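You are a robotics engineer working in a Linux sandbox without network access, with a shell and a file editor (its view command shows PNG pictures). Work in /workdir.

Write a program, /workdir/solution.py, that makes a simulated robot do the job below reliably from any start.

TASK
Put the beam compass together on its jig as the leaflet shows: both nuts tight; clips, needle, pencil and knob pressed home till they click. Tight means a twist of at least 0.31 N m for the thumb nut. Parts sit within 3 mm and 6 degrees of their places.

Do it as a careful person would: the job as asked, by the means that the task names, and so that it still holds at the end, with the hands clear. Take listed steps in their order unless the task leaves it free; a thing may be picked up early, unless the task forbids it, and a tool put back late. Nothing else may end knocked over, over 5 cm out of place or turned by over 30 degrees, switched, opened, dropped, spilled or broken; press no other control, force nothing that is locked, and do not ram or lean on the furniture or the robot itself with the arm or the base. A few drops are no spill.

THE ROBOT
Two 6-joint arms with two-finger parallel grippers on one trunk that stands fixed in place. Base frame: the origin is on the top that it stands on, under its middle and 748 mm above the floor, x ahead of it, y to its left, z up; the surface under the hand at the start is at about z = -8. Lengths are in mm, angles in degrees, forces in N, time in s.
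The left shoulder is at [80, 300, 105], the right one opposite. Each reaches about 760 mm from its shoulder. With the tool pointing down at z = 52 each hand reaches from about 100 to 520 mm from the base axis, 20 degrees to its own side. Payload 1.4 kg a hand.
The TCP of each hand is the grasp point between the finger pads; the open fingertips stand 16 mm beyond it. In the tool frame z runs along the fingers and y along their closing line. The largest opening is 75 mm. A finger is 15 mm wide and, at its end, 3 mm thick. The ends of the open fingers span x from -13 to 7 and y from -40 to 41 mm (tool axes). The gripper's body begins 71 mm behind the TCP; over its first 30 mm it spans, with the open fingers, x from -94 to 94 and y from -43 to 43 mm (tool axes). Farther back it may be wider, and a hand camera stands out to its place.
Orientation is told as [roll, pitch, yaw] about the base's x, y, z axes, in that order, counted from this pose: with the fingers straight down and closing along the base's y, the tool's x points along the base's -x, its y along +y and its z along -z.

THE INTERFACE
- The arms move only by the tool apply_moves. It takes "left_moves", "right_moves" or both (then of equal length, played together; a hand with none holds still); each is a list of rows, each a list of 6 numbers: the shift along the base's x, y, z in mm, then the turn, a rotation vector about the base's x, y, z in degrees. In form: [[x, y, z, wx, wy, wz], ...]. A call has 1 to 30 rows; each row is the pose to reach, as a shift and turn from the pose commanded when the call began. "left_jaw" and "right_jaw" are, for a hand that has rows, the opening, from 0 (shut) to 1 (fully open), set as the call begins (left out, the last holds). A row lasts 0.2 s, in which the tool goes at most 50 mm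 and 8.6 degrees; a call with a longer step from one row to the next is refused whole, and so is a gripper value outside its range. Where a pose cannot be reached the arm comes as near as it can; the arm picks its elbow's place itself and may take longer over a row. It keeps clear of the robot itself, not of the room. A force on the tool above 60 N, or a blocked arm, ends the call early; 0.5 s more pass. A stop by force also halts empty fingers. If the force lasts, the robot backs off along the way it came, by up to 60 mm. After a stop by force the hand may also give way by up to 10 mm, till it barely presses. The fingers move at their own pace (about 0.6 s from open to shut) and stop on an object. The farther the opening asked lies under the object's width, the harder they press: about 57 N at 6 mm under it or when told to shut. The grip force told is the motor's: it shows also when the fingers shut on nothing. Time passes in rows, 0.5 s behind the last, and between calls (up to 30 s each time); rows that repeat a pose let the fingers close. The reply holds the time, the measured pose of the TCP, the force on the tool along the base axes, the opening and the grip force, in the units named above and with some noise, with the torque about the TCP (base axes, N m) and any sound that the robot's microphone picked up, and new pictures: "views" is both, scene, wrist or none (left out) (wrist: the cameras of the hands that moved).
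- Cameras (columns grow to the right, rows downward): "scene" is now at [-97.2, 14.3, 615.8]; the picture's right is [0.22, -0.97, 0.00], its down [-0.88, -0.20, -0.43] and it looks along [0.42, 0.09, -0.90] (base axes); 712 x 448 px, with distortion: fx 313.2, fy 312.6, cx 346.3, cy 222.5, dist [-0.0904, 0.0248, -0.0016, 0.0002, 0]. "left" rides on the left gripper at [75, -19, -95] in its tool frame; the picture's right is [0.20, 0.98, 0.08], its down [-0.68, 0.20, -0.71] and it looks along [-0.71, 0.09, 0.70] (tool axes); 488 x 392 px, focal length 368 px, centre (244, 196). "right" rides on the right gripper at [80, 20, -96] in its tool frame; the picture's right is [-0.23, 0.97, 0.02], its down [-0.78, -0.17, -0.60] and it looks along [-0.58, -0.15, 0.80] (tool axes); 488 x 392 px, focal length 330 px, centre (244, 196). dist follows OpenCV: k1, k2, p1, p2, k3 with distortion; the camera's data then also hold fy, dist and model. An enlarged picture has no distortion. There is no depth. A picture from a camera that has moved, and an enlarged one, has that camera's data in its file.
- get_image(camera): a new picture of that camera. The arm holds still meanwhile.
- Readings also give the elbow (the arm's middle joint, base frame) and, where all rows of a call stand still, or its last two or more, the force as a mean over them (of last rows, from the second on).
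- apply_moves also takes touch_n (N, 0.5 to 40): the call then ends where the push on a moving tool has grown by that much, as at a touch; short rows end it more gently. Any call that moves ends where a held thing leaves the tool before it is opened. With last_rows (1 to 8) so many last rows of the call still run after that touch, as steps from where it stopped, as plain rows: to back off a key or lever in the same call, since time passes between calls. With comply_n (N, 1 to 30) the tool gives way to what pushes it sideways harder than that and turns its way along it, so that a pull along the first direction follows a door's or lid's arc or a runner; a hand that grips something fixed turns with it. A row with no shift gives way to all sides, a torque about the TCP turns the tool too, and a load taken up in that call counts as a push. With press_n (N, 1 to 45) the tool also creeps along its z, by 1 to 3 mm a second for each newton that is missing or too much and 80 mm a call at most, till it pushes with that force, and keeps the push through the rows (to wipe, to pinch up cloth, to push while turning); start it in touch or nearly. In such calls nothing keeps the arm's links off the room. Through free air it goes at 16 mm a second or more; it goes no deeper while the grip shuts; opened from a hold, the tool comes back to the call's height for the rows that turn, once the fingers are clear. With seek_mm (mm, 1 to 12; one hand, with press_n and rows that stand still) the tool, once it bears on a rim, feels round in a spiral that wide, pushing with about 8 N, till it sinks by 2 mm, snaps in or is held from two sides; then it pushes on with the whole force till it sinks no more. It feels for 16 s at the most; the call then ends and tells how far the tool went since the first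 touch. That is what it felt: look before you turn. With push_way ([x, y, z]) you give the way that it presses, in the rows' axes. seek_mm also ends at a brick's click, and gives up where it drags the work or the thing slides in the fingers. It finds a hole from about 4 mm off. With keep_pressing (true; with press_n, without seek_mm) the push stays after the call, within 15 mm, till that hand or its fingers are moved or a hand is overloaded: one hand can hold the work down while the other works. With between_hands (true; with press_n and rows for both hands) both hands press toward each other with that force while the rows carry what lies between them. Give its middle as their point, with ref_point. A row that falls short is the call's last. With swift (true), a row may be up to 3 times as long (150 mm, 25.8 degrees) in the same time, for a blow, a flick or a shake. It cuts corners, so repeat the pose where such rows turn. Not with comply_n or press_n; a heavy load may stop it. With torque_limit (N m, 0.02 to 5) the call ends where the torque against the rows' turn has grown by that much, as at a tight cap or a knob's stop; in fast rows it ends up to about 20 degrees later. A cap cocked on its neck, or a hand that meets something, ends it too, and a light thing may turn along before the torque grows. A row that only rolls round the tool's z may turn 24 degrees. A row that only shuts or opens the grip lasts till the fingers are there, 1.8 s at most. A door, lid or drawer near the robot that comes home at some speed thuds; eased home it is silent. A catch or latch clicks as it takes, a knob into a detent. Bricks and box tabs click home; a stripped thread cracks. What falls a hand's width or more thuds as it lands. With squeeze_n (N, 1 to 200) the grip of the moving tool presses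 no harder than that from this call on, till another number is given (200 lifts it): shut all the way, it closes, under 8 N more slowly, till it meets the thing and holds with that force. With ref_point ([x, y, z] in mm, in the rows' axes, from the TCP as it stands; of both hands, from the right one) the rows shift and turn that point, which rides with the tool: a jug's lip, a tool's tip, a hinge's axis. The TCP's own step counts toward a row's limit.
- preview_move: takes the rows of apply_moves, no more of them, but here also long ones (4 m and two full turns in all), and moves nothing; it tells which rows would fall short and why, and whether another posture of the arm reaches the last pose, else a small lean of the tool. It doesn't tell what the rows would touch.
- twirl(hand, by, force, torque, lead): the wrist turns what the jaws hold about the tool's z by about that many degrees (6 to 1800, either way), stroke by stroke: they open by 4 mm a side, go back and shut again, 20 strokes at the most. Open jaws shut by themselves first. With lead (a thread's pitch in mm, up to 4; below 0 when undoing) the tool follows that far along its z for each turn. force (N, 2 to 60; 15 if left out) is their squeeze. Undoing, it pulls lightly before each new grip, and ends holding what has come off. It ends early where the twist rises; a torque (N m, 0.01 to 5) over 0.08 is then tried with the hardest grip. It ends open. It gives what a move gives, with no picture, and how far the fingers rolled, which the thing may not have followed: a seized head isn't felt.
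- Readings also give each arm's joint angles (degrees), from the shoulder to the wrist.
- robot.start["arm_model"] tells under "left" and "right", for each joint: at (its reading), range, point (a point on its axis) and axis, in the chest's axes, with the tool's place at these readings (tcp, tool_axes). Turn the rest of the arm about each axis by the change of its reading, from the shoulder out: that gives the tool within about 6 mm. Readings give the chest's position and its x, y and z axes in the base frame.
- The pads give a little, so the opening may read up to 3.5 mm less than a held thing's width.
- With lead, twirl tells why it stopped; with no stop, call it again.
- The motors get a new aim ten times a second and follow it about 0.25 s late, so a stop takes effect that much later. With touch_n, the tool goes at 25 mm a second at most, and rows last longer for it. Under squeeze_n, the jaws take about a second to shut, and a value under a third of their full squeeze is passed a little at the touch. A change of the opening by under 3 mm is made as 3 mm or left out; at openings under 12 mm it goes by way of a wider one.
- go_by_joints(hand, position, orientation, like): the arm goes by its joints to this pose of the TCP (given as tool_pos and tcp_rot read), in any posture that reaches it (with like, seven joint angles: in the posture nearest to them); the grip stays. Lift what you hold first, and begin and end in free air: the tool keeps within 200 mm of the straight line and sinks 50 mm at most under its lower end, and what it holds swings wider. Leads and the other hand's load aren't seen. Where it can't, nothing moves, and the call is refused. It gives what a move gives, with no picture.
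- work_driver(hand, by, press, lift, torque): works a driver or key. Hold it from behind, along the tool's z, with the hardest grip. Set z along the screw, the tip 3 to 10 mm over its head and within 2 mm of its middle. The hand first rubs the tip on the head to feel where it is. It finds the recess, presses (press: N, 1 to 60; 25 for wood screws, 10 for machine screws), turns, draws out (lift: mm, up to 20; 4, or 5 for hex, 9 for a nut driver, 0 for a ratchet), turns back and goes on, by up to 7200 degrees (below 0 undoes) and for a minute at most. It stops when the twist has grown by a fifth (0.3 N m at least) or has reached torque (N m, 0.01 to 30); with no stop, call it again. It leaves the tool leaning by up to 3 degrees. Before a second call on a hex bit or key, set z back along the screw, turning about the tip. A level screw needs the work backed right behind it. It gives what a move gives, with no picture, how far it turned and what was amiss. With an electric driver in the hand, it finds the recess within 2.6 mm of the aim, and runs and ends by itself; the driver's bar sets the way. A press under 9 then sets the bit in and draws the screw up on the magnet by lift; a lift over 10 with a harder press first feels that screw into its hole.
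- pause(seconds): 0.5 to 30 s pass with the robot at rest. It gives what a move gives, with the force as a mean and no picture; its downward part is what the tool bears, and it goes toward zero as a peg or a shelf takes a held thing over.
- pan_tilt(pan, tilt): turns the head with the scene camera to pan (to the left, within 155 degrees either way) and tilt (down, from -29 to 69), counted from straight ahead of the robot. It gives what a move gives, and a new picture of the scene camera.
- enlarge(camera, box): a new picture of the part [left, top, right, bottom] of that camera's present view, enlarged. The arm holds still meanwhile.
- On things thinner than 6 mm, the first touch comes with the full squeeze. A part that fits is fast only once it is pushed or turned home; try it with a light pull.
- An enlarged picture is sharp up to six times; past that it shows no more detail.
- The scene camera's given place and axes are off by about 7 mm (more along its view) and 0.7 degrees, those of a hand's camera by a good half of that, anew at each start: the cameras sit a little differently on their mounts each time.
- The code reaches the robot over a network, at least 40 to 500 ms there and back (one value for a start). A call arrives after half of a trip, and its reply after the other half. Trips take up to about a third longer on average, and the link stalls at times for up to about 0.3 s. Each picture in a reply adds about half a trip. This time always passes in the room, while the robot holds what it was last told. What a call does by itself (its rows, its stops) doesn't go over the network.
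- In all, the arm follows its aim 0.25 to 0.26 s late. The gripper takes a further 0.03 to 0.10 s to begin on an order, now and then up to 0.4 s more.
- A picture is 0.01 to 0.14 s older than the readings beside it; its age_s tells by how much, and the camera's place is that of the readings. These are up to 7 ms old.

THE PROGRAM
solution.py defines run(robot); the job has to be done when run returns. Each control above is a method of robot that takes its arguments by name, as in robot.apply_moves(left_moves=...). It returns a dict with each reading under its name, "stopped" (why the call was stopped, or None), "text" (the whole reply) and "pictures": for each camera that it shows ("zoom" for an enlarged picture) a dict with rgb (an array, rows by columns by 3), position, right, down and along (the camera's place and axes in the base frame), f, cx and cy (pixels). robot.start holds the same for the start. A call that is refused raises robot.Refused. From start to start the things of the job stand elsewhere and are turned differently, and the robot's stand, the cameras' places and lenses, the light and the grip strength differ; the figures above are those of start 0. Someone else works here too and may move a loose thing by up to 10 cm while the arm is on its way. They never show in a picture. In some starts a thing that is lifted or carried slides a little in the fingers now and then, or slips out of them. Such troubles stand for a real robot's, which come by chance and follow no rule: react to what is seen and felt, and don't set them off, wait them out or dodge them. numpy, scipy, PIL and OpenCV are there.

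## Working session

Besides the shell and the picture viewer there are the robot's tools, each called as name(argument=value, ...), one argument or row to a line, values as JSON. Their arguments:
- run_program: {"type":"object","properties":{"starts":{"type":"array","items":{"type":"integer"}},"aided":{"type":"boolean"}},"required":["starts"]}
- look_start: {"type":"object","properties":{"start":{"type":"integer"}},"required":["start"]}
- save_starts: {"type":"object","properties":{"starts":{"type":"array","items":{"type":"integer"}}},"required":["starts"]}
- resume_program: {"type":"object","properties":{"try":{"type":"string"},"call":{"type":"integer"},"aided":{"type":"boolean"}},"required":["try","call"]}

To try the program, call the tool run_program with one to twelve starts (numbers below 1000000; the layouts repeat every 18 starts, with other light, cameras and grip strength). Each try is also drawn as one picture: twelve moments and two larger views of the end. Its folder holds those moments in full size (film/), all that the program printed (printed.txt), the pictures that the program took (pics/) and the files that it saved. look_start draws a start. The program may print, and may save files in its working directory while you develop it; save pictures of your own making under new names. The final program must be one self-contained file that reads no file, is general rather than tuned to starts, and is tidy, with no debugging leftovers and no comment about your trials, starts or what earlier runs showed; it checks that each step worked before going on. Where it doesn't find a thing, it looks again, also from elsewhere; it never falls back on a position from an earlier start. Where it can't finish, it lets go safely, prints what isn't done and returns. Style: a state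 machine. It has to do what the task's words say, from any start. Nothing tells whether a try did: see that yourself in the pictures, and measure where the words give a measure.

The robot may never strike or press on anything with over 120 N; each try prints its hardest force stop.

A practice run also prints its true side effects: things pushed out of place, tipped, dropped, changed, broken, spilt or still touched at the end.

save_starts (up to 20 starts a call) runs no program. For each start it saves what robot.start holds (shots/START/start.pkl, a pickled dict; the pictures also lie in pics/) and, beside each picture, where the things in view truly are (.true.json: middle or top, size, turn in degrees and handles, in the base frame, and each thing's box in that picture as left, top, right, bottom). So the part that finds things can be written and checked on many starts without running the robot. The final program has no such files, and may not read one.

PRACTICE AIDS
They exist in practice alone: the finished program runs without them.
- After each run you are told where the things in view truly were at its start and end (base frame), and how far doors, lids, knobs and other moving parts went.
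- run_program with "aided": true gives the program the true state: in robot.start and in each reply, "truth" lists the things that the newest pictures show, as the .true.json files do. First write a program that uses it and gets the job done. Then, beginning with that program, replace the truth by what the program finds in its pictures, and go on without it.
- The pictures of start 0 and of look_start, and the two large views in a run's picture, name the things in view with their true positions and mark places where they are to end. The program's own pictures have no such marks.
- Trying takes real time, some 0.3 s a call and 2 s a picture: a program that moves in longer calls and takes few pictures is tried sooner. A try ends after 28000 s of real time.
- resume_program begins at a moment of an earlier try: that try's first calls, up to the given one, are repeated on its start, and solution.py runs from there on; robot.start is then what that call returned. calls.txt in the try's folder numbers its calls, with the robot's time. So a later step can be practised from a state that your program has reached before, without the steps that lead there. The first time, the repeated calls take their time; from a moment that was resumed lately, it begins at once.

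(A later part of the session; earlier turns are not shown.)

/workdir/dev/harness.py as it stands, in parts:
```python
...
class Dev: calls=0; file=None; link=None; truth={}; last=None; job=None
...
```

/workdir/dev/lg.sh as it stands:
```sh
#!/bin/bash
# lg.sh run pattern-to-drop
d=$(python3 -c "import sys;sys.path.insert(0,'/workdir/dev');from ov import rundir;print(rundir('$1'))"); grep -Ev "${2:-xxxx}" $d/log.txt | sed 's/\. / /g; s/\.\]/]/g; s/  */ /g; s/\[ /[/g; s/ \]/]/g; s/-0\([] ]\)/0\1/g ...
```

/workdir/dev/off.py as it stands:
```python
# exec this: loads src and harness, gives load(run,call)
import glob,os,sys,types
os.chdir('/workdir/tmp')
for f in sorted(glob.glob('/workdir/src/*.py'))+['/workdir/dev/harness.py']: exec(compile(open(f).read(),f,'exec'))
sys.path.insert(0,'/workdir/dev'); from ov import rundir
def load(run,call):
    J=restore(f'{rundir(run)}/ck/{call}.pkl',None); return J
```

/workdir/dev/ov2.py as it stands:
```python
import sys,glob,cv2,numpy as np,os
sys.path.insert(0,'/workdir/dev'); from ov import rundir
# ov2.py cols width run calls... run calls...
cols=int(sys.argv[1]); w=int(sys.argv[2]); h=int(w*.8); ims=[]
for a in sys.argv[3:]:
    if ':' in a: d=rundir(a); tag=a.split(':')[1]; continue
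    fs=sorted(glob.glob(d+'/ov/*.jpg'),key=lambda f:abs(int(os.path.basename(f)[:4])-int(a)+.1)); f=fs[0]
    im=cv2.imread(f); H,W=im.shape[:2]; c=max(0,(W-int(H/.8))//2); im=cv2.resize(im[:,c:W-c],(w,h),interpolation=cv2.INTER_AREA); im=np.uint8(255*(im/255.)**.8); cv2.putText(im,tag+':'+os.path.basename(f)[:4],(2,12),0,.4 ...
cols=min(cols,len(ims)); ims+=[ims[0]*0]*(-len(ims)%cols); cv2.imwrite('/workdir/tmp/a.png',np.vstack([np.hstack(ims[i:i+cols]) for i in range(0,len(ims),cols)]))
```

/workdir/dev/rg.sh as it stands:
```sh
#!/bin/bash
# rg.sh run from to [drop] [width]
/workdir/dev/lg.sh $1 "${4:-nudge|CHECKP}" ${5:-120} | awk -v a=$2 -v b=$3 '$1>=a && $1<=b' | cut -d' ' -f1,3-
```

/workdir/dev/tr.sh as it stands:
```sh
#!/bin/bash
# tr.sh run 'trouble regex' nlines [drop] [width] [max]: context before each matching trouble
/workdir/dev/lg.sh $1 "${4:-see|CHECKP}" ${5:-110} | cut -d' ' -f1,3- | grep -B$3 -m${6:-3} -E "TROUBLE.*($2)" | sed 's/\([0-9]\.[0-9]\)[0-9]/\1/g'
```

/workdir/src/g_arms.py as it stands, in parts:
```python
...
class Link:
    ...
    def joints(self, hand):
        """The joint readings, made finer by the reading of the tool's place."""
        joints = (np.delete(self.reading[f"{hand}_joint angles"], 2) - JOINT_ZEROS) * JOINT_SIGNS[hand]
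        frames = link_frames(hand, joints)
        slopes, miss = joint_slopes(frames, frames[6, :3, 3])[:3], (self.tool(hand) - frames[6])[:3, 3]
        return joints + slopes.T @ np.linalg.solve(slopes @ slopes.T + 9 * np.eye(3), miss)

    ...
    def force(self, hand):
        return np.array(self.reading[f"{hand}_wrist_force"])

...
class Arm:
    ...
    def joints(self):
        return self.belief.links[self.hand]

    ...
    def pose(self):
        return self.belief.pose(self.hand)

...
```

run_program(
  starts=[147,148,149,150,151,152,153,154,156,158],
  aided=true,
)

```text
start 147: the program ran to its end; ended at 2541 s after 1854 calls; force stops 0; side effects: none; picture: runs/041_start147/film.png
truly, at the start (base frame, mm): needle head middle [461.0, 83.0, 19.0], turned -40.0 degrees; pencil head middle [439.0, 293.0, 29.0], turned 129.0 degrees; compass beam middle [322.0, -163.0, 1.0], turned -7.0 degrees; pressure pad middle [367.0, 302.0, 14.0], turned -95.0 degrees; pressure pad middle [360.0, 227.0, 14.0], turned -95.0 degrees; thumb nut middle [312.0, 348.0, 7.0], turned -162.0 degrees; end clip middle [393.0, -231.0, 8.0], turned -156.0 degrees; thumb nut middle [427.0, 235.0, 9.0], turned 1.0 degrees; end clip middle [198.0, -269.0, -1.0], turned 166.0 degrees; compass needle middle [246.0, -219.0, 57.0], turned 10.0 degrees; holder pencil middle [251.0, -267.0, 62.0], turned -83.0 degrees; wooden knob middle [425.0, -119.0, 4.0], turned -23.0 degrees; head board middle [369.0, 264.0, 1.0], turned -95.0 degrees; beam board middle [364.0, -250.0, 24.0], turned -83.0 degrees; flag middle [479.0, 524.0, 11.0], its own corners [[442.0, 452.0, -3.0], [423.0, 552.0, -7.0], [436.0, 616.0, -7.0], [570.0, 480.0, -6.0]], 36% lying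 open; white t-shirt middle [321.0, -557.0, 31.0], its own corners (two of the hem, then the upper outer ends) [[328.0, -495.0, -2.0], [325.0, -558.0, -2.0], [223.0, -585.0, -3.0], [404.0, -518.0, -3.0]], the middle of its top edge [307.0, -646.0, 0.0], 19% lying open
truly, at the end (base frame, mm): needle head middle [327.0, 88.0, 73.0], turned -91.0 degrees; pencil head middle [326.0, -57.0, 73.0], turned -91.0 degrees; compass beam middle [340.0, 16.0, 76.0], turned -90.0 degrees; pressure pad middle [340.0, 88.0, 87.0], turned 88.0 degrees; thumb nut middle [339.0, -57.0, 98.0], turned 46.0 degrees; end clip middle [341.0, 124.0, 80.0], turned 89.0 degrees; thumb nut middle [340.0, 88.0, 98.0], turned -176.0 degrees; end clip middle [339.0, -92.0, 80.0], turned -90.0 degrees; compass needle middle [311.0, 88.0, 70.0], turned 32.0 degrees; holder pencil middle [310.0, -57.0, 74.0], turned -152.0 degrees; wooden knob middle [311.0, 88.0, 125.0], turned 71.0 degrees; beam board middle [362.0, -255.0, 24.0], turned -82.0 degrees; white t-shirt middle [321.0, -557.0, 31.0], its own corners (two of the hem, then the upper outer ends) [[328.0, -495.0, -2.0], [325.0, -558.0, -2.0], [223.0, -585.0, -3.0], [404.0, -518.0, -3.0]], the middle of its top edge [307.0, -646.0, 0.0], 19% lying open; head board middle [369.0, 264.0, 1.0], turned -95.0 degrees; laundry tray middle [315.0, -555.0, 18.0], turned -97.0 degrees; flag middle [479.0, 524.0, 11.0], its own corners [[442.0, 452.0, -3.0], [423.0, 552.0, -7.0], [436.0, 616.0, -7.0], [570.0, 480.0, -6.0]], 36% lying open
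INSERT: the pad 1 does not enter
INSERT: the pad 1 does not enter
PLAN: no hand can bring the pad 1 to its place
APPROACH: the pad 1 is not where it was
PLAN: no hand can bring the pad 1 to its place
TAKE: the clip 1 is not where it should be
VERIFY: the clip 2 is not where it should be
TAKE: the left hand cannot take the clip 2 that way
TAKE: the left hand cannot take the clip 2 that way
TAKE: the knob is not where it should be
TAKE: the knob is not where it should be
The compass is assembled.

start 148: the program ran to its end; ended at 1836 s after 1067 calls; force stops 0; side effects: none; picture: runs/041_start148/film.png
truly, at the start (base frame, mm): needle head middle [384.0, 251.0, 28.0], turned -109.0 degrees; pencil head middle [377.0, 364.0, 22.0], turned 37.0 degrees; compass beam middle [397.0, -273.0, 16.0], turned -175.0 degrees; pressure pad middle [326.0, 314.0, 13.0], turned -97.0 degrees; pressure pad middle [317.0, 239.0, 13.0], turned -97.0 degrees; thumb nut middle [232.0, 307.0, 8.0], turned -66.0 degrees; end clip middle [403.0, -214.0, 8.0], turned -130.0 degrees; thumb nut middle [267.0, 236.0, 8.0], turned 115.0 degrees; end clip middle [418.0, -116.0, -1.0], turned 45.0 degrees; compass needle middle [277.0, -192.0, 56.0], turned -85.0 degrees; holder pencil middle [281.0, -239.0, 61.0], turned -85.0 degrees; wooden knob middle [457.0, -90.0, 3.0], turned 17.0 degrees; head board middle [327.0, 276.0, 1.0], turned -97.0 degrees; beam board middle [394.0, -227.0, 24.0], turned -85.0 degrees; white t-shirt middle [433.0, -517.0, 31.0], its own corners (two of the hem, then the upper outer ends) [[426.0, -456.0, -2.0], [437.0, -518.0, -2.0], [344.0, -567.0, -3.0], [505.0, -460.0, -3.0]], the middle of its top edge [440.0, -608.0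, -1.0], 19% lying open; laundry tray middle [427.0, -517.0, 19.0], turned -84.0 degrees
truly, at the end (base frame, mm): needle head middle [139.0, 88.0, 19.0], turned -104.0 degrees; compass beam middle [125.0, 18.0, 6.0], turned -104.0 degrees; pressure pad middle [153.0, 85.0, 7.0], turned -104.0 degrees; end clip middle [305.0, 143.0, 23.0], turned -84.0 degrees; compass needle middle [277.0, -191.0, 56.0], turned -85.0 degrees; holder pencil middle [281.0, -239.0, 61.0], turned -85.0 degrees; wooden knob middle [457.0, -90.0, 3.0], turned 17.0 degrees; beam board middle [394.0, -226.0, 24.0], turned -85.0 degrees; compass leaflet middle [623.0, 25.0, 125.0], turned -82.0 degrees; compass jig middle [305.0, 34.0, 35.0], turned -84.0 degrees; white t-shirt middle [433.0, -517.0, 31.0], its own corners (two of the hem, then the upper outer ends) [[426.0, -456.0, -2.0], [437.0, -518.0, -2.0], [344.0, -567.0, -3.0], [505.0, -460.0, -3.0]], the middle of its top edge [440.0, -608.0, -1.0], 19% lying open; head board middle [327.0, 276.0, 1.0], turned -97.0 degrees; laundry tray middle [427.0, -517.0, 19.0], turned -84.0 degrees
TAKE: the clip 1 is not where it should be
PRESS: the left arm did not get there: out of reach
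CARRY: the left arm did not get there: stopped in row 7 (left hand): the held thing left the tool; the commanded pose is now the measured one
VERIFY: the clip 1 is not where it should be
APPROACH: the clip 1 is not where it was
APPROACH: the clip 1 is not where it was
APPROACH: the clip 1 is not where it was
crashed

start 149: the program ran to its end; ended at 1831 s after 1235 calls; force stops 0; side effects: none; picture: runs/041_start149/film.png
truly, at the start (base frame, mm): needle head middle [381.0, 98.0, 17.0], turned 63.0 degrees; pencil head middle [382.0, 242.0, 26.0], turned 178.0 degrees; compass beam middle [318.0, -308.0, 15.0], turned -179.0 degrees; pressure pad middle [311.0, 290.0, 11.0], turned -101.0 degrees; pressure pad middle [296.0, 211.0, 11.0], turned -101.0 degrees; thumb nut middle [282.0, 318.0, 6.0], turned 155.0 degrees; end clip middle [303.0, -171.0, -2.0], turned -100.0 degrees; thumb nut middle [376.0, 163.0, 6.0], turned -86.0 degrees; end clip middle [164.0, -259.0, -2.0], turned 66.0 degrees; compass needle middle [189.0, -213.0, 52.0], turned 79.0 degrees; holder pencil middle [215.0, -278.0, 59.0], turned 94.0 degrees; wooden knob middle [357.0, -207.0, 11.0], turned -50.0 degrees; head board middle [310.0, 249.0, -1.0], turned -101.0 degrees; beam board middle [317.0, -262.0, 22.0], turned -89.0 degrees; flag middle [382.0, 530.0, 9.0], its own corners [[350.0, 455.0, -5.0], [324.0, 553.0, -8.0], [332.0, 618.0, -8.0], [476.0, 492.0, -7.0]], 36% lying open; white t-shirt middle [302.0, -560.0, 30.0], its own corners (two of the hem, then the upper outer ends) [[305.0, -498.0, -4.0], [306.0, -561.0, -4.0], [206.0, -595.0, -4.0], [382.0, -515.0, -4.0]], the middle of its top edge [295.0, -650.0, -2.0], 19% lying open
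truly, at the end (base frame, mm): needle head middle [266.0, 76.0, 71.0], turned -94.0 degrees; compass beam middle [276.0, 4.0, 73.0], turned -92.0 degrees; end clip middle [280.0, 111.0, 77.0], turned -92.0 degrees; thumb nut middle [273.0, -69.0, 95.0], turned 10.0 degrees; end clip middle [164.0, -259.0, -2.0], turned 66.0 degrees; compass needle middle [189.0, -213.0, 52.0], turned 79.0 degrees; holder pencil middle [215.0, -278.0, 59.0], turned 94.0 degrees; wooden knob middle [357.0, -207.0, 11.0], turned -50.0 degrees; beam board middle [317.0, -262.0, 22.0], turned -89.0 degrees; head board middle [310.0, 249.0, -1.0], turned -101.0 degrees; laundry tray middle [296.0, -559.0, 18.0], turned -93.0 degrees
truly, parts that move: light switch rocker turns from -7 (shut) to 7 (open) degrees: 7 at the start, 7 to 7 on the way, 7 at the end
APPROACH: the clip 2 is not where it was
APPROACH: the clip 2 is not where it was
APPROACH: the clip 2 is not where it was
APPROACH: the clip 2 is not where it was
APPROACH: the clip 2 is not where it was
APPROACH: the clip 2 is not where it was
APPROACH: the clip 2 is not where it was
crashed

start 150: the program ran to its end; ended at 1850 s after 1267 calls; force stops 0; side effects: none; picture: runs/041_start150/film.png
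truly, at the start (base frame, mm): needle head middle [438.0, 146.0, 22.0], turned -17.0 degrees; pencil head middle [500.0, 343.0, 24.0], turned 53.0 degrees; compass beam middle [293.0, -270.0, 19.0], turned -1.0 degrees; pressure pad middle [366.0, 350.0, 15.0], turned 66.0 degrees; pressure pad middle [357.0, 277.0, 15.0], turned -100.0 degrees; thumb nut middle [292.0, 382.0, 10.0], turned -119.0 degrees; end clip middle [306.0, -166.0, 10.0], turned 81.0 degrees; thumb nut middle [274.0, 271.0, 10.0], turned 43.0 degrees; end clip middle [380.0, -89.0, 0.0], turned -93.0 degrees; compass needle middle [171.0, -169.0, 63.0], turned -91.0 degrees; holder pencil middle [170.0, -221.0, 68.0], turned -91.0 degrees; wooden knob middle [366.0, -235.0, 15.0], turned 37.0 degrees; head board middle [370.0, 316.0, 2.0], turned -100.0 degrees; beam board middle [294.0, -219.0, 27.0], turned -91.0 degrees; white t-shirt middle [255.0, -507.0, 32.0], its own corners (two of the hem, then the upper outer ends) [[266.0, -446.0, -2.0], [259.0, -509.0, -2.0], [156.0, -529.0, -2.0], [341.0, -474.0, -2.0]], the middle of its top edge [235.0, -596.0, 0.0], 19% lying open; compass jig middle [293.0, 56.0, 39.0], turned -101.0 degrees
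truly, at the end (base frame, mm): needle head middle [310.0, 133.0, 80.0], turned -100.0 degrees; pencil head middle [281.0, -21.0, 80.0], turned -101.0 degrees; compass beam middle [310.0, 54.0, 83.0], turned 79.0 degrees; pressure pad middle [324.0, 130.0, 96.0], turned -102.0 degrees; thumb nut middle [324.0, 131.0, 107.0], turned -115.0 degrees; end clip middle [288.0, -62.0, 87.0], turned -101.0 degrees; thumb nut middle [295.0, -24.0, 107.0], turned 45.0 degrees; end clip middle [331.0, 169.0, 87.0], turned 79.0 degrees; compass needle middle [293.0, 136.0, 76.0], turned -27.0 degrees; holder pencil middle [264.0, -18.0, 82.0], turned 1.0 degrees; wooden knob middle [293.0, 136.0, 136.0], turned -43.0 degrees; white t-shirt middle [255.0, -507.0, 32.0], its own corners (two of the hem, then the upper outer ends) [[266.0, -446.0, -2.0], [259.0, -509.0, -2.0], [156.0, -529.0, -2.0], [341.0, -474.0, -2.0]], the middle of its top edge [235.0, -596.0, 0.0], 19% lying open; head board middle [370.0, 316.0, 2.0], turned -100.0 degrees; laundry tray middle [250.0, -505.0, 21.0], turned -101.0 degrees; beam board middle [293.0, -216.0, 27.0], turned -91.0 degrees
TAKE: the right hand does not get into place
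The compass is assembled.

start 151: the program ran to its end; ended at 2526 s after 1651 calls; force stops 0; side effects: none; picture: runs/041_start151/film.png
truly, at the start (base frame, mm): needle head middle [402.0, 92.0, 21.0], turned -32.0 degrees; pencil head middle [331.0, 249.0, 30.0], turned 162.0 degrees; compass beam middle [447.0, -411.0, 19.0], turned 7.0 degrees; pressure pad middle [270.0, 178.0, 15.0], turned -64.0 degrees; pressure pad middle [302.0, 110.0, 15.0], turned -64.0 degrees; thumb nut middle [230.0, 123.0, 11.0], turned 1.0 degrees; end clip middle [365.0, -336.0, 10.0], turned 138.0 degrees; thumb nut middle [341.0, 108.0, 11.0], turned 62.0 degrees; end clip middle [457.0, -251.0, 2.0], turned 172.0 degrees; compass needle middle [326.0, -322.0, 58.0], turned 63.0 degrees; holder pencil middle [331.0, -383.0, 63.0], turned -83.0 degrees; wooden knob middle [369.0, -276.0, 6.0], turned 146.0 degrees; beam board middle [442.0, -366.0, 26.0], turned -83.0 degrees; flag middle [298.0, 414.0, 14.0], its own corners [[287.0, 334.0, 0.0], [236.0, 421.0, -4.0], [226.0, 486.0, -4.0], [399.0, 403.0, -3.0]], 36% lying open; head board middle [292.0, 147.0, 3.0], turned -64.0 degrees; compass jig middle [323.0, -125.0, 37.0], turned -77.0 degrees
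truly, at the end (base frame, mm): needle head middle [309.0, -55.0, 74.0], turned -77.0 degrees; pencil head middle [341.0, -194.0, 74.0], turned -77.0 degrees; compass beam middle [338.0, -122.0, 77.0], turned 103.0 degrees; pressure pad middle [322.0, -52.0, 88.0], turned -79.0 degrees; pressure pad middle [353.0, -191.0, 88.0], turned -79.0 degrees; thumb nut middle [353.0, -191.0, 98.0], turned -170.0 degrees; end clip middle [314.0, -19.0, 80.0], turned 103.0 degrees; thumb nut middle [322.0, -52.0, 98.0], turned -103.0 degrees; end clip middle [361.0, -225.0, 80.0], turned -78.0 degrees; compass needle middle [294.0, -58.0, 71.0], turned 129.0 degrees; holder pencil middle [325.0, -197.0, 75.0], turned -53.0 degrees; wooden knob middle [294.0, -59.0, 125.0], turned -73.0 degrees; beam board middle [441.0, -366.0, 26.0], turned -83.0 degrees; compass jig middle [323.0, -125.0, 37.0], turned -77.0 degrees; head board middle [292.0, 147.0, 3.0], turned -64.0 degrees
truly, parts that move: light switch rocker turns from -7 (shut) to 7 (open) degrees: 7 at the start, 7 to 7 on the way, 7 at the end
TAKE: the clip 2 is not where it should be
TAKE: the clip 2 is not where it should be
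TAKE: the clip 2 is not where it should be
TAKE: the clip 2 is not where it should be
TAKE: the clip 2 is not where it should be
TAKE: the clip 2 is not where it should be
The compass is assembled.

start 152: the program ran to its end; ended at 816 s after 771 calls; force stops 0; side effects: none; picture: runs/041_start152/film.png
truly, at the start (base frame, mm): needle head middle [390.0, 140.0, 25.0], turned -4.0 degrees; pencil head middle [376.0, 296.0, 34.0], turned 99.0 degrees; compass beam middle [401.0, -313.0, 22.0], turned -164.0 degrees; pressure pad middle [267.0, 327.0, 17.0], turned -82.0 degrees; pressure pad middle [278.0, 255.0, 17.0], turned -82.0 degrees; thumb nut middle [194.0, 339.0, 12.0], turned -81.0 degrees; end clip middle [444.0, -269.0, 13.0], turned 77.0 degrees; thumb nut middle [180.0, 118.0, 4.0], turned 36.0 degrees; end clip middle [235.0, -138.0, 4.0], turned 166.0 degrees; compass needle middle [254.0, -254.0, 66.0], turned -74.0 degrees; holder pencil middle [269.0, -304.0, 71.0], turned -74.0 degrees; wooden knob middle [415.0, -64.0, 8.0], turned 3.0 degrees; beam board middle [386.0, -265.0, 30.0], turned -74.0 degrees; head board middle [278.0, 292.0, 5.0], turned -82.0 degrees; white t-shirt middle [461.0, -513.0, 35.0], its own corners (two of the hem, then the upper outer ends) [[450.0, -452.0, 1.0], [465.0, -513.0, 1.0], [376.0, -568.0, 1.0], [529.0, -451.0, 1.0]], the middle of its top edge [474.0, -603.0, 3.0], 19% lying open; laundry tray middle [455.0, -513.0, 22.0], turned -80.0 degrees
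truly, at the end (base frame, mm): needle head middle [282.0, 105.0, 84.0], turned -80.0 degrees; compass beam middle [310.0, 30.0, 87.0], turned -79.0 degrees; pressure pad middle [278.0, 255.0, 17.0], turned -82.0 degrees; end clip middle [444.0, -269.0, 13.0], turned 85.0 degrees; end clip middle [235.0, -138.0, 4.0], turned 166.0 degrees; wooden knob middle [415.0, -64.0, 8.0], turned 3.0 degrees; head board middle [278.0, 292.0, 5.0], turned -82.0 degrees; beam board middle [386.0, -265.0, 30.0], turned -74.0 degrees; white t-shirt middle [461.0, -513.0, 35.0], its own corners (two of the hem, then the upper outer ends) [[450.0, -452.0, 1.0], [465.0, -513.0, 1.0], [376.0, -568.0, 1.0], [529.0, -451.0, 1.0]], the middle of its top edge [474.0, -603.0, 3.0], 19% lying open; laundry tray middle [455.0, -513.0, 22.0], turned -80.0 degrees
truly, parts that move: light switch rocker turns from -7 (shut) to 7 (open) degrees: 7 at the start, 7 to 7 on the way, 7 at the end
INSERT: the pad 1 does not enter
INSERT: the pad 1 does not enter
TAKE: the right arm has no free way
PLAN: no hand can bring the pad 1 to its place
APPROACH: the pad 1 is not where it was
APPROACH: the pad 1 is not where it was
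TAKE: the pad 1 is not where it should be
crashed

start 153: the program ran to its end; ended at 1290 s after 880 calls; force stops 0; side effects: none; picture: runs/041_start153/film.png
truly, at the start (base frame, mm): needle head middle [479.0, 407.0, 21.0], turned -134.0 degrees; pencil head middle [511.0, 609.0, 30.0], turned 129.0 degrees; compass beam middle [313.0, 2.0, 19.0], turned 169.0 degrees; pressure pad middle [409.0, 629.0, 16.0], turned -103.0 degrees; pressure pad middle [393.0, 559.0, 16.0], turned -103.0 degrees; thumb nut middle [325.0, 631.0, 11.0], turned 23.0 degrees; end clip middle [323.0, 38.0, 10.0], turned 132.0 degrees; thumb nut middle [335.0, 520.0, 2.0], turned -40.0 degrees; end clip middle [396.0, 47.0, 10.0], turned 36.0 degrees; compass needle middle [236.0, 115.0, 58.0], turned -154.0 degrees; holder pencil middle [213.0, 65.0, 63.0], turned 43.0 degrees; wooden knob middle [412.0, 205.0, 7.0], turned -157.0 degrees; white t-shirt middle [294.0, -238.0, 34.0], its own corners (two of the hem, then the upper outer ends) [[307.0, -178.0, 1.0], [298.0, -240.0, 1.0], [194.0, -257.0, 1.0], [380.0, -207.0, 1.0]], the middle of its top edge [272.0, -326.0, 3.0], 19% lying open; laundry tray middle [289.0, -236.0, 25.0], turned -102.0 degrees; head board middle [407.0, 592.0, 4.0], turned -103.0 degrees; compass jig middle [344.0, 324.0, 37.0], turned -102.0 degrees
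truly, at the end (base frame, mm): needle head middle [360.0, 393.0, 74.0], turned -103.0 degrees; pencil head middle [331.0, 255.0, 74.0], turned -104.0 degrees; compass beam middle [358.0, 321.0, 76.0], turned -102.0 degrees; pressure pad middle [373.0, 391.0, 87.0], turned -104.0 degrees; thumb nut middle [344.0, 252.0, 98.0], turned -21.0 degrees; thumb nut middle [373.0, 391.0, 98.0], turned -159.0 degrees; end clip middle [380.0, 425.0, 81.0], turned -104.0 degrees; wooden knob middle [412.0, 205.0, 7.0], turned -157.0 degrees; compass jig middle [344.0, 324.0, 37.0], turned -102.0 degrees; head board middle [407.0, 592.0, 4.0], turned -103.0 degrees; compass leaflet middle [642.0, 241.0, 128.0], turned -97.0 degrees
BRACE: the right hand finds no grip on the beam
BRACE: the right hand finds no grip on the beam
BRACE: the right hand finds no grip on the beam
BRACE: the right hand finds no grip on the beam
BRACE: the right hand finds no grip on the beam
BRACE: the right hand finds no grip on the beam
BRACE: the right hand finds no grip on the beam
crashed

start 154: the program ran to its end; ended at 2411 s after 1477 calls; force stops 0; side effects: none; picture: runs/041_start154/film.png
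truly, at the start (base frame, mm): needle head middle [366.0, 181.0, 16.0], turned 109.0 degrees; pencil head middle [336.0, 416.0, 25.0], turned -133.0 degrees; compass beam middle [293.0, -145.0, 6.0], turned 6.0 degrees; pressure pad middle [254.0, 369.0, 11.0], turned -81.0 degrees; pressure pad middle [266.0, 290.0, 11.0], turned 88.0 degrees; thumb nut middle [208.0, 344.0, 6.0], turned 125.0 degrees; end clip middle [277.0, -245.0, 5.0], turned 104.0 degrees; thumb nut middle [327.0, 272.0, 6.0], turned 81.0 degrees; end clip middle [230.0, -199.0, -3.0], turned 84.0 degrees; compass needle middle [266.0, -186.0, 49.0], turned 72.0 degrees; holder pencil middle [279.0, -216.0, 57.0], turned -100.0 degrees; wooden knob middle [396.0, -36.0, 1.0], turned 36.0 degrees; beam board middle [375.0, -203.0, 20.0], turned -84.0 degrees; head board middle [265.0, 330.0, -1.0], turned -81.0 degrees; white t-shirt middle [437.0, -474.0, 29.0], its own corners (two of the hem, then the upper outer ends) [[427.0, -412.0, -4.0], [441.0, -474.0, -4.0], [350.0, -527.0, -4.0], [506.0, -414.0, -4.0]], the middle of its top edge [447.0, -564.0, -2.0], 19% lying open; laundry tray middle [431.0, -474.0, 20.0], turned -81.0 degrees
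truly, at the end (base frame, mm): needle head middle [276.0, 140.0, 68.0], turned -82.0 degrees; compass beam middle [300.0, 73.0, 70.0], turned 99.0 degrees; end clip middle [155.0, -135.0, -3.0], turned 98.0 degrees; compass needle middle [266.0, -185.0, 49.0], turned 72.0 degrees; holder pencil middle [279.0, -215.0, 57.0], turned -100.0 degrees; wooden knob middle [396.0, -36.0, 1.0], turned 36.0 degrees; white t-shirt middle [437.0, -474.0, 29.0], its own corners (two of the hem, then the upper outer ends) [[427.0, -412.0, -4.0], [441.0, -474.0, -4.0], [350.0, -527.0, -4.0], [506.0, -414.0, -4.0]], the middle of its top edge [447.0, -564.0, -2.0], 19% lying open; laundry tray middle [431.0, -474.0, 20.0], turned -81.0 degrees; beam board middle [375.0, -203.0, 20.0], turned -85.0 degrees
truly, parts that move: light switch rocker turns from -7 (shut) to 7 (open) degrees: 7 at the start, 7 to 7 on the way, 7 at the end
TAKE: the left hand does not get into place
TAKE: the left hand does not get into place
PLAN: no hand can bring the clip 2 to its place
TAKE: the clip 2 is not where it should be
TAKE: the clip 2 is not where it should be
APPROACH: the clip 2 is not where it was
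TAKE: the clip 2 is not where it should be
TAKE: the clip 2 is not where it should be
TAKE: the clip 2 is not where it should be
crashed

start 156: the program ran to its end; ended at 2076 s after 1387 calls; force stops 0; side effects: none; picture: runs/041_start156/film.png
truly, at the start (base frame, mm): needle head middle [303.0, 306.0, 31.0], turned -148.0 degrees; pencil head middle [263.0, 405.0, 31.0], turned -67.0 degrees; compass beam middle [162.0, -87.0, 4.0], turned -84.0 degrees; pressure pad middle [223.0, 319.0, 16.0], turned -88.0 degrees; thumb nut middle [357.0, 418.0, 3.0], turned -115.0 degrees; end clip middle [359.0, -37.0, 3.0], turned -108.0 degrees; thumb nut middle [158.0, 327.0, 12.0], turned 177.0 degrees; end clip middle [391.0, -153.0, 12.0], turned -167.0 degrees; compass needle middle [212.0, -201.0, 59.0], turned 130.0 degrees; holder pencil middle [215.0, -142.0, 64.0], turned -163.0 degrees; wooden knob middle [377.0, -107.0, 16.0], turned 170.0 degrees; beam board middle [330.0, -170.0, 27.0], turned -82.0 degrees; head board middle [228.0, 355.0, 5.0], turned -88.0 degrees; white t-shirt middle [342.0, -483.0, 35.0], its own corners (two of the hem, then the upper outer ends) [[339.0, -421.0, 2.0], [346.0, -484.0, 2.0], [250.0, -527.0, 2.0], [417.0, -430.0, 2.0]], the middle of its top edge [343.0, -574.0, 4.0], 19% lying open; laundry tray middle [336.0, -482.0, 23.0], turned -87.0 degrees; compass leaflet middle [569.0, 89.0, 129.0], turned -87.0 degrees
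truly, at the end (base frame, mm): end clip middle [266.0, 170.0, 81.0], turned -91.0 degrees; end clip middle [266.0, -40.0, 81.0], turned -90.0 degrees; wooden knob middle [377.0, -107.0, 16.0], turned 170.0 degrees; compass jig middle [252.0, 65.0, 38.0], turned -90.0 degrees; compass leaflet middle [569.0, 89.0, 129.0], turned -87.0 degrees; beam board middle [330.0, -170.0, 27.0], turned -82.0 degrees
truly, parts that move: light switch rocker turns from -7 (shut) to 7 (open) degrees: 7 at the start, 7 to 7 on the way, 7 at the end
APPROACH: the needle is not where it was
APPROACH: the needle is not where it was
LOCATE: the needle was not found
APPROACH: the needle is not where it was
APPROACH: the needle is not where it was
APPROACH: the needle is not where it was
APPROACH: the needle is not where it was
crashed

start 158: the program ran to its end; ended at 1775 s after 1249 calls; force stops 0; side effects: none; picture: runs/041_start158/film.png
truly, at the start (base frame, mm): needle head middle [344.0, 161.0, 22.0], turned 137.0 degrees; pencil head middle [356.0, 350.0, 31.0], turned 72.0 degrees; compass beam middle [264.0, -263.0, 20.0], turned 1.0 degrees; pressure pad middle [258.0, 320.0, 17.0], turned -77.0 degrees; pressure pad middle [276.0, 242.0, 17.0], turned -77.0 degrees; thumb nut middle [161.0, 281.0, 12.0], turned 173.0 degrees; end clip middle [142.0, -195.0, 12.0], turned 1.0 degrees; thumb nut middle [239.0, 213.0, 12.0], turned -113.0 degrees; end clip middle [319.0, -163.0, 12.0], turned 136.0 degrees; compass needle middle [150.0, -209.0, 58.0], turned 111.0 degrees; holder pencil middle [153.0, -177.0, 63.0], turned 50.0 degrees; wooden knob middle [134.0, -110.0, 8.0], turned -24.0 degrees; head board middle [273.0, 282.0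, 5.0], turned -77.0 degrees; beam board middle [263.0, -219.0, 27.0], turned -89.0 degrees; white t-shirt middle [294.0, -536.0, 35.0], its own corners (two of the hem, then the upper outer ends) [[294.0, -474.0, 2.0], [298.0, -537.0, 2.0], [199.0, -574.0, 1.0], [372.0, -488.0, 2.0]], the middle of its top edge [289.0, -627.0, 4.0], 19% lying open; flag middle [336.0, 556.0, 15.0], its own corners [[307.0, 480.0, 1.0], [278.0, 577.0, -3.0], [283.0, 642.0, -3.0], [432.0, 521.0, -2.0]], 36% lying open
truly, at the end (base frame, mm): needle head middle [236.0, 96.0, 74.0], turned -92.0 degrees; pencil head middle [234.0, -44.0, 74.0], turned -93.0 degrees; compass beam middle [248.0, 26.0, 77.0], turned 89.0 degrees; pressure pad middle [247.0, -44.0, 88.0], turned 87.0 degrees; pressure pad middle [249.0, 96.0, 88.0], turned -93.0 degrees; thumb nut middle [247.0, -44.0, 98.0], turned -100.0 degrees; end clip middle [142.0, -195.0, 12.0], turned 8.0 degrees; thumb nut middle [248.0, 95.0, 98.0], turned -83.0 degrees; end clip middle [319.0, -163.0, 12.0], turned 132.0 degrees; compass needle middle [150.0, -210.0, 58.0], turned 111.0 degrees; holder pencil middle [153.0, -178.0, 63.0], turned 50.0 degrees; wooden knob middle [134.0, -110.0, 8.0], turned -24.0 degrees; compass jig middle [234.0, 26.0, 38.0], turned -91.0 degrees; compass leaflet middle [559.0, -2.0, 129.0], turned -92.0 degrees; head board middle [273.0, 282.0, 5.0], turned -77.0 degrees; beam board middle [263.0, -219.0, 27.0], turned -89.0 degrees
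truly, parts that move: light switch rocker turns from -7 (shut) to 7 (open) degrees: 7 at the start, 7 to 7 on the way, 7 at the end
TAKE: the nut 2 is not where it should be
PLAN: no hand can bring the clip 1 to its place
TAKE: the clip 1 is not where it should be
TAKE: the clip 1 is not where it should be
PLAN: no hand can bring the clip 1 to its place
APPROACH: the clip 1 is not where it was
TAKE: the clip 1 is not where it should be
APPROACH: the clip 1 is not where it was
crashed
```

```bash
cd /workdir && cp -r src bak/src_041; dev/tr.sh 041:148 'press|carry|take' 14 'see|CHECKP|nudge' 260 3
```

```text
589 miss [-0.5 -0.3 -0.8 -0.0 0.4 -0.0] F [-0.4 0.1 0.1]
589 aim 3 0.7
593 wind 0.9 182 False
597 miss [0.1 0.6 1.9 -0.1 0.2 -0.3] F [-0.5 2 -1.8]
599 miss [0.0 1.1 1.3 -0.1 0.3 -0.3] F [-2.7 3.6 -2.4]
601 miss [0.1 1.0 1.1 -0.1 0.4 -0.4] F [-1.7 1.3 -1]
601 aim 3 1.0
605 CALL apply_moves {'swift': False, 'squeeze_n': 20, 'torque_limit': 0.2} stopped in row 8 (left hand): the torque grew by the amount asked; the commanded pose is now the measured one
612 wind 0.2 174 True
617 VERIFY nut 2 [0 0.2 -0.3 0.9 -0.3 0]
627 exam right clip 1 0.7 [408 -208 5] up [-1 0 0]
627 exam settle clip 1 [-1.4 -0.6 1]
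627 PLAN clip 1 right set_down cost 22.0 open 35 lean 23/53 cpu 4.7
629 PLAN clip 1 right set_down cost 20.2 open 35 lean 38/37 cpu 2.8
636 TROUBLE take the clip 1 is not where it should be
--
716 PLAN clip 1 left insert cost 1.1 open 0 lean 22/23 cpu 0.0
723 miss [0.8 1.0 -1.3 1.0 -0.7 -0.0] F [1.4 -0.8 0.5]
725 miss [0.1 0.1 -0.9 0.8 -0.6 -0.0] F [1.9 -0.3 -0.2]
725 aim 2 0.4
726 dip 11.2 10.2 [-2.8 0.6 -0.9]
727 INSERT clip 1 [-0.5 -0.5 2.7 -1.9 1.5 0.1]
733 PLACE clip 1 [2.2 1 3.7 0.1 -0.6 0.1]
735 VERIFY clip 1 [4.7 0.7 1.8 1.4 -14.9 3.3]
742 miss [0.0 1.5 -0.7 -0.2 -0.2 0.0] F [5.2 4.8 2]
742 aim 1 0.6
744 miss [-0.3 1.3 0.7 -0.2 0.0 0.0] F [-0.2 -1.2 -0.2]
744 aim 1 0.9
745 PLAN clip 1 right insert cost 6.5 open 26 lean 8/0 cpu 0.4
752 CALL apply_moves {'swift': False, 'left_jaw': 0.4146666666666665} left hand out of reach, approached as far as the arm can: row 8 (row 8: the arm would meet the other arm; short by 5.0 mm and 1.0 degrees)
753 TROUBLE press the left arm did not get there: out of reach
--
764 tipped [0 -0.3 0.5 0.8 -0.2 0]
774 exam left clip 1 0.8 [308 136 75] up [0 -0.1 1]
774 exam settle clip 1 [0 0 0]
774 PLAN clip 1 left insert cost 7.6 open 35 lean 28/30 cpu 1.4
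776 PLAN clip 1 left insert cost 7.2 open 35 lean 28/30 cpu 0.1
782 miss [-3.7 2.1 5.0 4.1 -0.5 2.5] F [-0.8 -0.8 0.9]
784 miss [-0.1 1.3 1.5 0.8 0.2 0.3] F [1.5 0 -0.1]
784 aim 2 0.8
786 miss [-1.7 0.2 -0.7 0.0 -0.0 0.2] F [1.4 0.4 1.2]
788 miss [-1.4 0.5 0 -0.0 0.0 -0.1] F [-1 -2 0.9]
790 miss [-0.3 -1.0 -0.1 0.3 0.4 -0.0] F [-1.2 -1.6 -0.3]
790 aim 3 0.7
795 PLAN clip 1 left insert cost 3.0 open 0 lean 25/29 cpu 0.0
796 CALL apply_moves {'swift': False} heard: thud | stopped in row 7 (left hand): the held thing left the tool; the commanded pose is now the measured one
797 TROUBLE carry the left arm did not get there: stopped in row 7 (left hand): the held thing left the tool; the commanded pose is now the measured one
```

```bash
cd /workdir && python3 dev/ov2.py 4 330 040:138 1 041:148 725 727 729 731 734 775 790 | true; python3 dev/ov2.py 4 330 041:148 725 727 729 731 734 774 790 793;  dev/rg.sh 041:148 727 735 'nudge|CHECKP|jig' 120; dev/rg.sh 041:148 791 795 'nudge|CHECKP|jig' 120
```

```text
727 see left beam None [0.44 e0.73 b0.86 c0.03 sh0.12 su2] [0.46 e0.77 b0.89 c0.03 sh0.12 su2] d 0.0mm 0.0deg
727 see left clip 1 True [0.87 e0.87 b0.87 c1.00 sh0.47 su1] d 0.1mm 0.3deg
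727 INSERT clip 1 [-0.5 -0.5 2.7 -1.9 1.5 0.1]
729 see left beam None [0.48 e0.77 b0.88 c0.08 sh0.13 su1] [0.48 e0.77 b0.88 c0.07 sh0.14 su1] d 0.0mm 0.0deg
729 see left clip 1 True [0.88 e0.88 b0.88 c1.00 sh0.51 su0] d 0.1mm 0.1deg
731 see left beam None [0.45 e0.72 b0.83 c0.05 sh0.13 su1] [0.47 e0.76 b0.87 c0.05 sh0.13 su1] d 0.0mm 0.0deg
731 see left clip 1 True [0.88 e0.88 b0.88 c1.00 sh0.47 su0] d 0.1mm 0.1deg
733 PLACE clip 1 [2.2 1 3.7 0.1 -0.6 0.1]
734 see left beam True [0.50 e0.73 b0.82 c0.24 sh0.12 su2] [0.53 e0.76 b0.84 c0.25 sh0.11 su2] d 0.4mm 0.2deg
734 see left clip 1 True [0.54 e0.60 b0.60 c0.87 sh0.86 su7] [0.56 e0.60 b0.61 c0.89 sh0.86 su6] d 1.2mm 4.2deg
735 see scene beam True [0.61 e0.74 b0.78 c0.57 sh0.30 su2] [0.63 e0.75 b0.79 c0.61 sh0.30 su1] d 0.2mm 0.1deg
735 see scene clip 1 True [0.31 e0.40 b0.41 c0.78 sh0.66 su19] [0.61 e0.79 b0.81 c0.94 sh0.68 su54] d 5.0mm 11.1de
735 VERIFY clip 1 [4.7 0.7 1.8 1.4 -14.9 3.3]
793 see left clip 1 False [0.16 e0.23 b0.34 c0.28 sh0.58 su5] [0.09 e0.14 b0.23 c0.20 sh0.52 su1] d 0.0mm 0.0deg
794 see left clip 1 None [0.19 e0.28 b0.37 c0.23 sh0.30 su1] [0.18 e0.26 b0.36 c0.20 sh0.28 su1] d 0.0mm 0.0deg
795 PLAN clip 1 left insert cost 3.0 open 0 lean 25/29 cpu 0.0
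```

View /workdir/tmp/a.png

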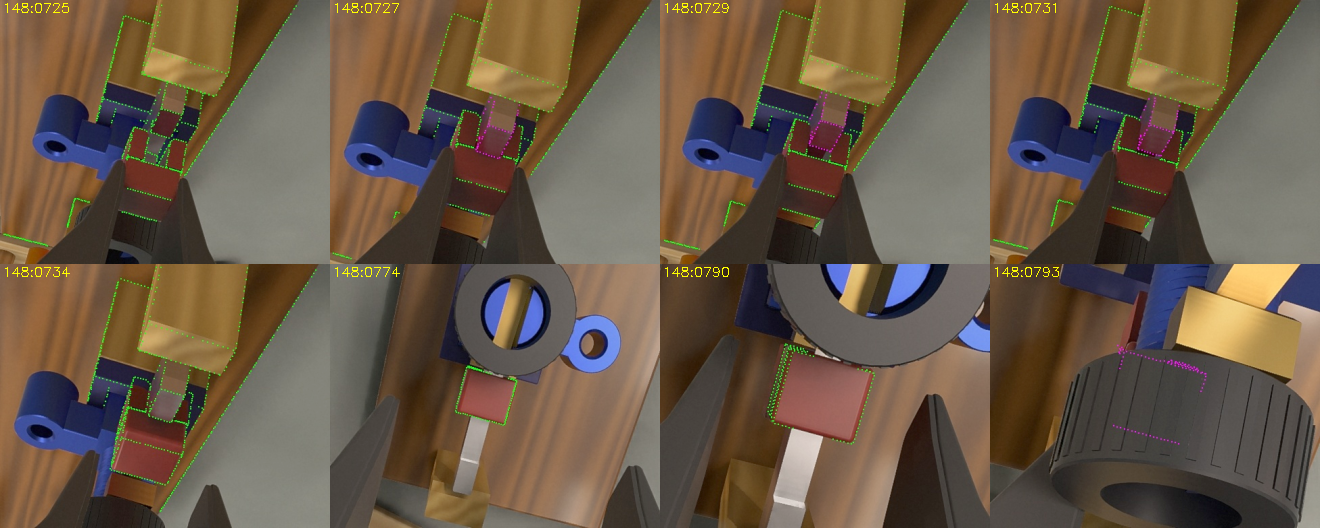

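```bash
cd /workdir && cat > /tmp/t.py <<'E'
exec(open('/workdir/dev/off.py').read())
for c in (735,776,795):
    J=load('041:148',c); A=J.hands['left'].arm; print(c,A.joints.round(),A.pose[:3,3].round(),A.pose[:3,2].round(2),A.pose[:3,0].round(2),A.opening,J.link.force('left'))
    print('  ',[(k,v['tilt'],v['call']) for k,v in Dev.truth.items() if k[0] in('end clip','compass beam','thumb nut') and v['call']>c-4])
E
python3 /tmp/t.py; sed -n '790,796p' runs/041_start148/calls.txt; ls runs/041_start148/film
```

```text
735 [-27.  -5.  22. -32. -20. -53.] [305. 159. 113.] [ 0.06 -0.42 -0.91] [-0.11  0.9  -0.42] 25.3 [-1.4  0.6 -1.6]
   [(('end clip', (418.0, -116.0, -1.0)), 90, 735), (('compass beam', (320.0, 35.0, 75.0)), 0, 735), (('thumb nut', (312.0, 106.0, 97.0)), 0, 735), (('thumb nut', (328.0, -37.0, 97.0)), 0, 735), (('end clip', (308.0, 140.0, 81.0)), 19, 735)]
776 [-12. -11.  26. -25. -23. 110.] [303. 148. 151.] [ 0.05 -0.43 -0.9 ] [ 0.09 -0.9   0.43] 50.4 [0.  0.1 1.3]
   [(('end clip', (418.0, -116.0, -1.0)), 90, 776), (('compass beam', (320.0, 35.0, 75.0)), 0, 776), (('thumb nut', (312.0, 107.0, 97.0)), 0, 776), (('thumb nut', (328.0, -37.0, 97.0)), 0, 776), (('end clip', (310.0, 130.0, 74.0)), 5, 776)]
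795 [-12.  -7.  37. -37. -24. 110.] [303. 149.  93.] [ 0.02 -0.43 -0.9 ] [ 0.12 -0.9   0.43] 15.0 [ 1.4 -0.7 -2.7]
   [(('end clip', (418.0, -116.0, -1.0)), 90, 795), (('compass beam', (315.0, 65.0, 157.0)), 44, 792), (('thumb nut', (307.0, 131.0, 123.0)), 44, 792), (('end clip', (305.0, 134.0, 83.0)), 40, 792), (('thumb nut', (322.0, 28.0, 224.0)), 44, 792), (('compass beam', (314.0, 81.0, 175.0)), 58, 793), (('thumb nut', (306.0, 137.0, 126.0)), 58, 793), (('end clip', (305.0, 131.0, 86.0)), 53, 793), (('thumb nut', (318.0, 61.0, 248.0)), 58, 793), (('compass beam', (315.0, 91.0, 186.0)), 68, 794), (('thumb nut', (307.0, 138.0, 128.0)), 68, 794), (('end clip', (306.0, 126.0, 86.0)), 64, 794), (('thumb nut', (319.0, 85.0, 262.0)), 68, 794), (('compass beam', (320.0, 42.0, 146.0)), 36, 795), (('thumb nut', (309.0, 112.0, 122.0)), 36, 795), (('end clip', (306.0, 125.0, 80.0)), 31, 795), (('thumb nut', (328.0, -3.0, 207.0)), 36, 795)]
790 1375.2 s enlarge
791 1376.8 s apply_moves
792 1379.2 s apply_moves
793 1379.6 s enlarge
794 1380.1 s enlarge
795 1380.7 s preview_move
796 1382.8 s apply_moves
00_0s.png
01_72s.png
02_118s.png
03_241s.png
04_461s.png
05_713s.png
06_882s.png
07_1207s.png
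08_1616s.png
09_1742s.png
10_1753s.png
11_1836s.png
```

```bash
cd /workdir && for s in 147 148 151 154 158; do echo "== $s"; dev/tr.sh 041:$s 'take the (clip|knob|nut)' 3 'CHECKP|nudge|aim|miss' 100 6 | grep -v '^--' | sed 's/TROUBLE take the/!!/; s/is not where.*//; s/ see / /; s/ d [0-9.]*mm.*//' | tr '\n' '|' | sed 's/!! [a-z]* [12]* *|/\n/g' | cut -c1-330; done
```

```text
== 147
1016 right clip 1 True [0.6 e0.7 b0.7 c0.9 sh1.0 su2]|1018 right clip 1 False [0.0 e0.0 b0.0 c0.0 sh1.0 su0] [0.0 e0.0 b0.0 c0.0 sh1.0|1019 right clip 1 False [0.0 e0.0 b0.0 c0.0 sh1.0 su0] [0.0 e0.0 b0.0 c0.0 sh1.0|1019 
1261 left clip 2 True [0.6 e0.6 b0.6 c1.0 sh1.0 su6] [0.7 e0.7 b0.7 c1.0 sh1.0 s|1263 left clip 2 True [0.6 e0.7 b0.7 c1.0 sh1.0 su10]|1265 left clip 2 True [0.5 e0.6 b0.6 c1.0 sh1.0 su25] [0.7 e0.7 b0.7 c1.0 sh1.0 |1265 !! left hand cannot take the clip 2 that way|1304 left clip 2 True [0.6 e0.6 b0.6 c1.0 sh1.0 su5] [0.7 e0.7 b
1714 right knob True [0.6 e0.6 b0.7 c0.7 sh1.0 su0] [0.6 e0.6 b0.7 c0.7 sh1.0 su|1716 right knob False [0.4 e0.5 b0.7 c0.5 sh1.0 su1] [0.4 e0.5 b0.7 c0.5 sh1.0 s|1717 right knob False [0.4 e0.5 b0.7 c0.5 sh1.0 su1] [0.4 e0.5 b0.7 c0.5 sh1.0 s|1717 
== 148
633 right clip 1 True [0.5 e0.6 b0.6 c0.8 sh1.0 su1] [0.5 e0.5 b0.6 c0.8 sh1.0 s|635 right clip 1 False [0.0 e0.0 b0.0 c0.0 sh1.0 su0] [0.0 e0.0 b0.0 c0.0 sh1.0 |636 right clip 1 False [0.0 e0.0 b0.0 c0.0 sh1.0 su0] [0.0 e0.1 b0.2 c0.0 sh1.0 |636 
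1064 left knob True [0.9 e0.9 b0.9 c1.0 sh0.6 su2]|1065 left clip 1 False [0.0 e0.0 b0.1 c0.3 sh0.8 su4] [0.2 e0.3 b0.3 c0.7 sh0.5 |1066 left clip 1 False [0.2 e0.3 b0.3 c0.7 sh0.5 su19] [0.3 e0.3 b0.3 c0.7 sh0.5|1066 
== 151
902 right clip 2 True [0.5 e0.5 b0.5 c1.0 sh1.0 su9] [0.5 e0.5 b0.5 c1.0 sh1.0 s|904 right clip 2 False [0.2 e0.2 b0.2 c0.9 sh1.0 su2] [0.4 e0.4 b0.4 c0.9 sh1.0 |905 right clip 2 False [0.3 e0.3 b0.3 c0.9 sh1.0 su8] [0.2 e0.2 b0.3 c0.9 sh1.0 |905 
952 right clip 2 True [0.6 e0.6 b0.6 c0.9 sh1.0 su8] [0.5 e0.6 b0.6 c0.9 sh1.0 s|954 right clip 2 False [0.3 e0.3 b0.3 c0.9 sh1.0 su5] [0.3 e0.3 b0.3 c0.9 sh1.0 |955 right clip 2 False [0.3 e0.3 b0.3 c0.9 sh1.0 su1] [0.3 e0.3 b0.3 c0.9 sh1.0 |955 
1000 right clip 2 True [0.7 e0.7 b0.7 c0.9 sh1.0 su5]|1002 right clip 2 False [0.2 e0.2 b0.2 c0.9 sh1.0 su5] [0.4 e0.5 b0.5 c0.8 sh1.0|1003 right clip 2 False [0.4 e0.4 b0.5 c0.9 sh1.0 su8] [0.5 e0.5 b0.5 c0.9 sh1.0|1003 
1046 right clip 2 True [0.7 e0.7 b0.7 c0.9 sh1.0 su3]|1048 right clip 2 False [0.2 e0.2 b0.2 c0.9 sh1.0 su8] [0.4 e0.5 b0.5 c0.9 sh1.0|1049 right clip 2 False [0.4 e0.5 b0.5 c0.9 sh1.0 su6] [0.4 e0.4 b0.5 c0.8 sh1.0|1049 
1094 right clip 2 True [0.5 e0.5 b0.5 c0.9 sh1.0 su4] [0.6 e0.6 b0.6 c0.9 sh1.0 |1096 right clip 2 False [0.3 e0.3 b0.3 c1.0 sh1.0 su5] [0.3 e0.4 b0.4 c0.9 sh1.0|1097 right clip 2 False [0.3 e0.3 b0.3 c0.9 sh1.0 su7] [0.4 e0.4 b0.4 c0.9 sh1.0|1097 
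1146 right clip 2 True [0.5 e0.5 b0.5 c0.9 sh1.0 su9] [0.5 e0.5 b0.5 c0.9 sh1.0 |1148 right clip 2 False [0.2 e0.2 b0.2 c0.9 sh1.0 su3] [0.2 e0.3 b0.3 c0.9 sh1.0|1149 right clip 2 False [0.3 e0.3 b0.3 c0.8 sh1.0 su5] [0.2 e0.3 b0.3 c0.8 sh1.0|1149 
== 154
945 right clip 2 None [0.1 e0.2 b0.4 c0.1 sh0.2 su4] [0.1 e0.1 b0.1 c1.0 sh0.3 s|947 right clip 2 False [0.1 e0.1 b0.2 c0.5 sh0.6 su7] [0.1 e0.2 b0.2 c1.0 sh0.6 |948 right clip 2 False [0.2 e0.1 b0.3 c0.3 sh0.3 su1] [0.1 e0.1 b0.1 c0.6 sh0.8 |948 
1034 left beam True [0.9 e0.9 b0.9 c1.0 sh0.2 su1]|1035 left clip 2 False [0.0 e0.0 b0.0 c0.1 sh1.0 su0] [0.3 e0.4 b0.4 c0.9 sh0.9 |1036 left clip 2 False [0.4 e0.4 b0.5 c0.9 sh1.0 su23] [0.4 e0.4 b0.4 c0.9 sh1.0|1036 
1215 right beam True [0.6 e0.7 b0.7 c0.6 sh0.2 su4] [0.6 e0.7 b0.8 c0.6 sh0.2 su|1216 right clip 2 False [0.0 e0.0 b0.0 c0.2 sh1.0 su1] [0.2 e0.3 b0.3 c0.7 sh0.9|1217 right clip 2 False [0.2 e0.3 b0.3 c0.7 sh0.9 su14] [0.2 e0.3 b0.3 c0.9 sh0.6|1217 
1304 left beam True [0.8 e0.8 b0.8 c1.0 sh0.2 su1]|1305 left clip 2 False [0.0 e0.1 b0.1 c0.5 sh1.0 su1] [0.1 e0.2 b0.3 c0.8 sh0.8 |1306 left clip 2 False [0.2 e0.3 b0.3 c0.8 sh0.8 su18] [0.3 e0.3 b0.3 c0.9 sh0.8|1306 
1399 right beam True [0.6 e0.7 b0.8 c0.6 sh0.3 su2]|1400 right clip 2 False [0.0 e0.0 b0.1 c0.1 sh1.0 su4] [0.0 e0.0 b0.0 c0.3 sh0.9|1401 right clip 2 False [0.0 e0.0 b0.0 c0.0 sh1.0 su0] [0.1 e0.2 b0.2 c0.8 sh0.9|1401 
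== 158
518 right nut 2 True [0.8 e0.8 b0.8 c1.0 sh1.0 su2]|520 right nut 2 False [0.0 e0.0 b0.0 c1.0 sh1.0 su2] [0.0 e0.0 b0.0 c1.0 sh1.0 su|521 right nut 2 False [0.0 e0.0 b0.0 c0.9 sh1.0 su1] [0.0 e0.1 b0.1 c1.0 sh0.7 su|521 
735 left beam True [0.7 e0.8 b0.8 c0.9 sh0.1 su1]|736 left clip 1 False [0.4 e0.4 b0.4 c0.7 sh0.7 su9] [0.4 e0.5 b0.5 c0.7 sh0.6 s|737 left clip 1 False [0.4 e0.4 b0.4 c0.7 sh0.7 su1] [0.4 e0.5 b0.5 c0.5 sh0.2 s|737 
814 right clip 1 None [0.4 e0.6 b0.6 c0.7 sh0.2 su17] [0.4 e0.5 b0.5 c0.8 sh0.6 |816 right clip 1 False [0.4 e0.5 b0.5 c0.7 sh0.3 su14] [0.3 e0.4 b0.4 c0.7 sh0.6|817 right clip 1 False [0.4 e0.5 b0.5 c0.7 sh0.8 su10] [0.4 e0.5 b0.5 c0.7 sh0.8|817 
1025 left clip 1 None [0.4 e0.6 b0.6 c0.5 sh0.2 su28] [0.3 e0.3 b0.4 c0.5 sh0.3 |1027 left clip 1 False [0.2 e0.3 b0.4 c0.4 sh0.5 su1] [0.2 e0.3 b0.4 c0.4 sh0.6 |1028 left clip 1 False [0.2 e0.3 b0.4 c0.3 sh0.7 su20] [0.2 e0.3 b0.4 c0.3 sh0.7|1028 
```

```bash
cd /workdir && python3 dev/ov2.py 6 240 041:147 1014 1016 1018 041:148 631 633 635 041:151 896 900 902 904 1000 1002 041:158 516 518 520 041:147 1261 1265 1716
```

```text
(no output)
```

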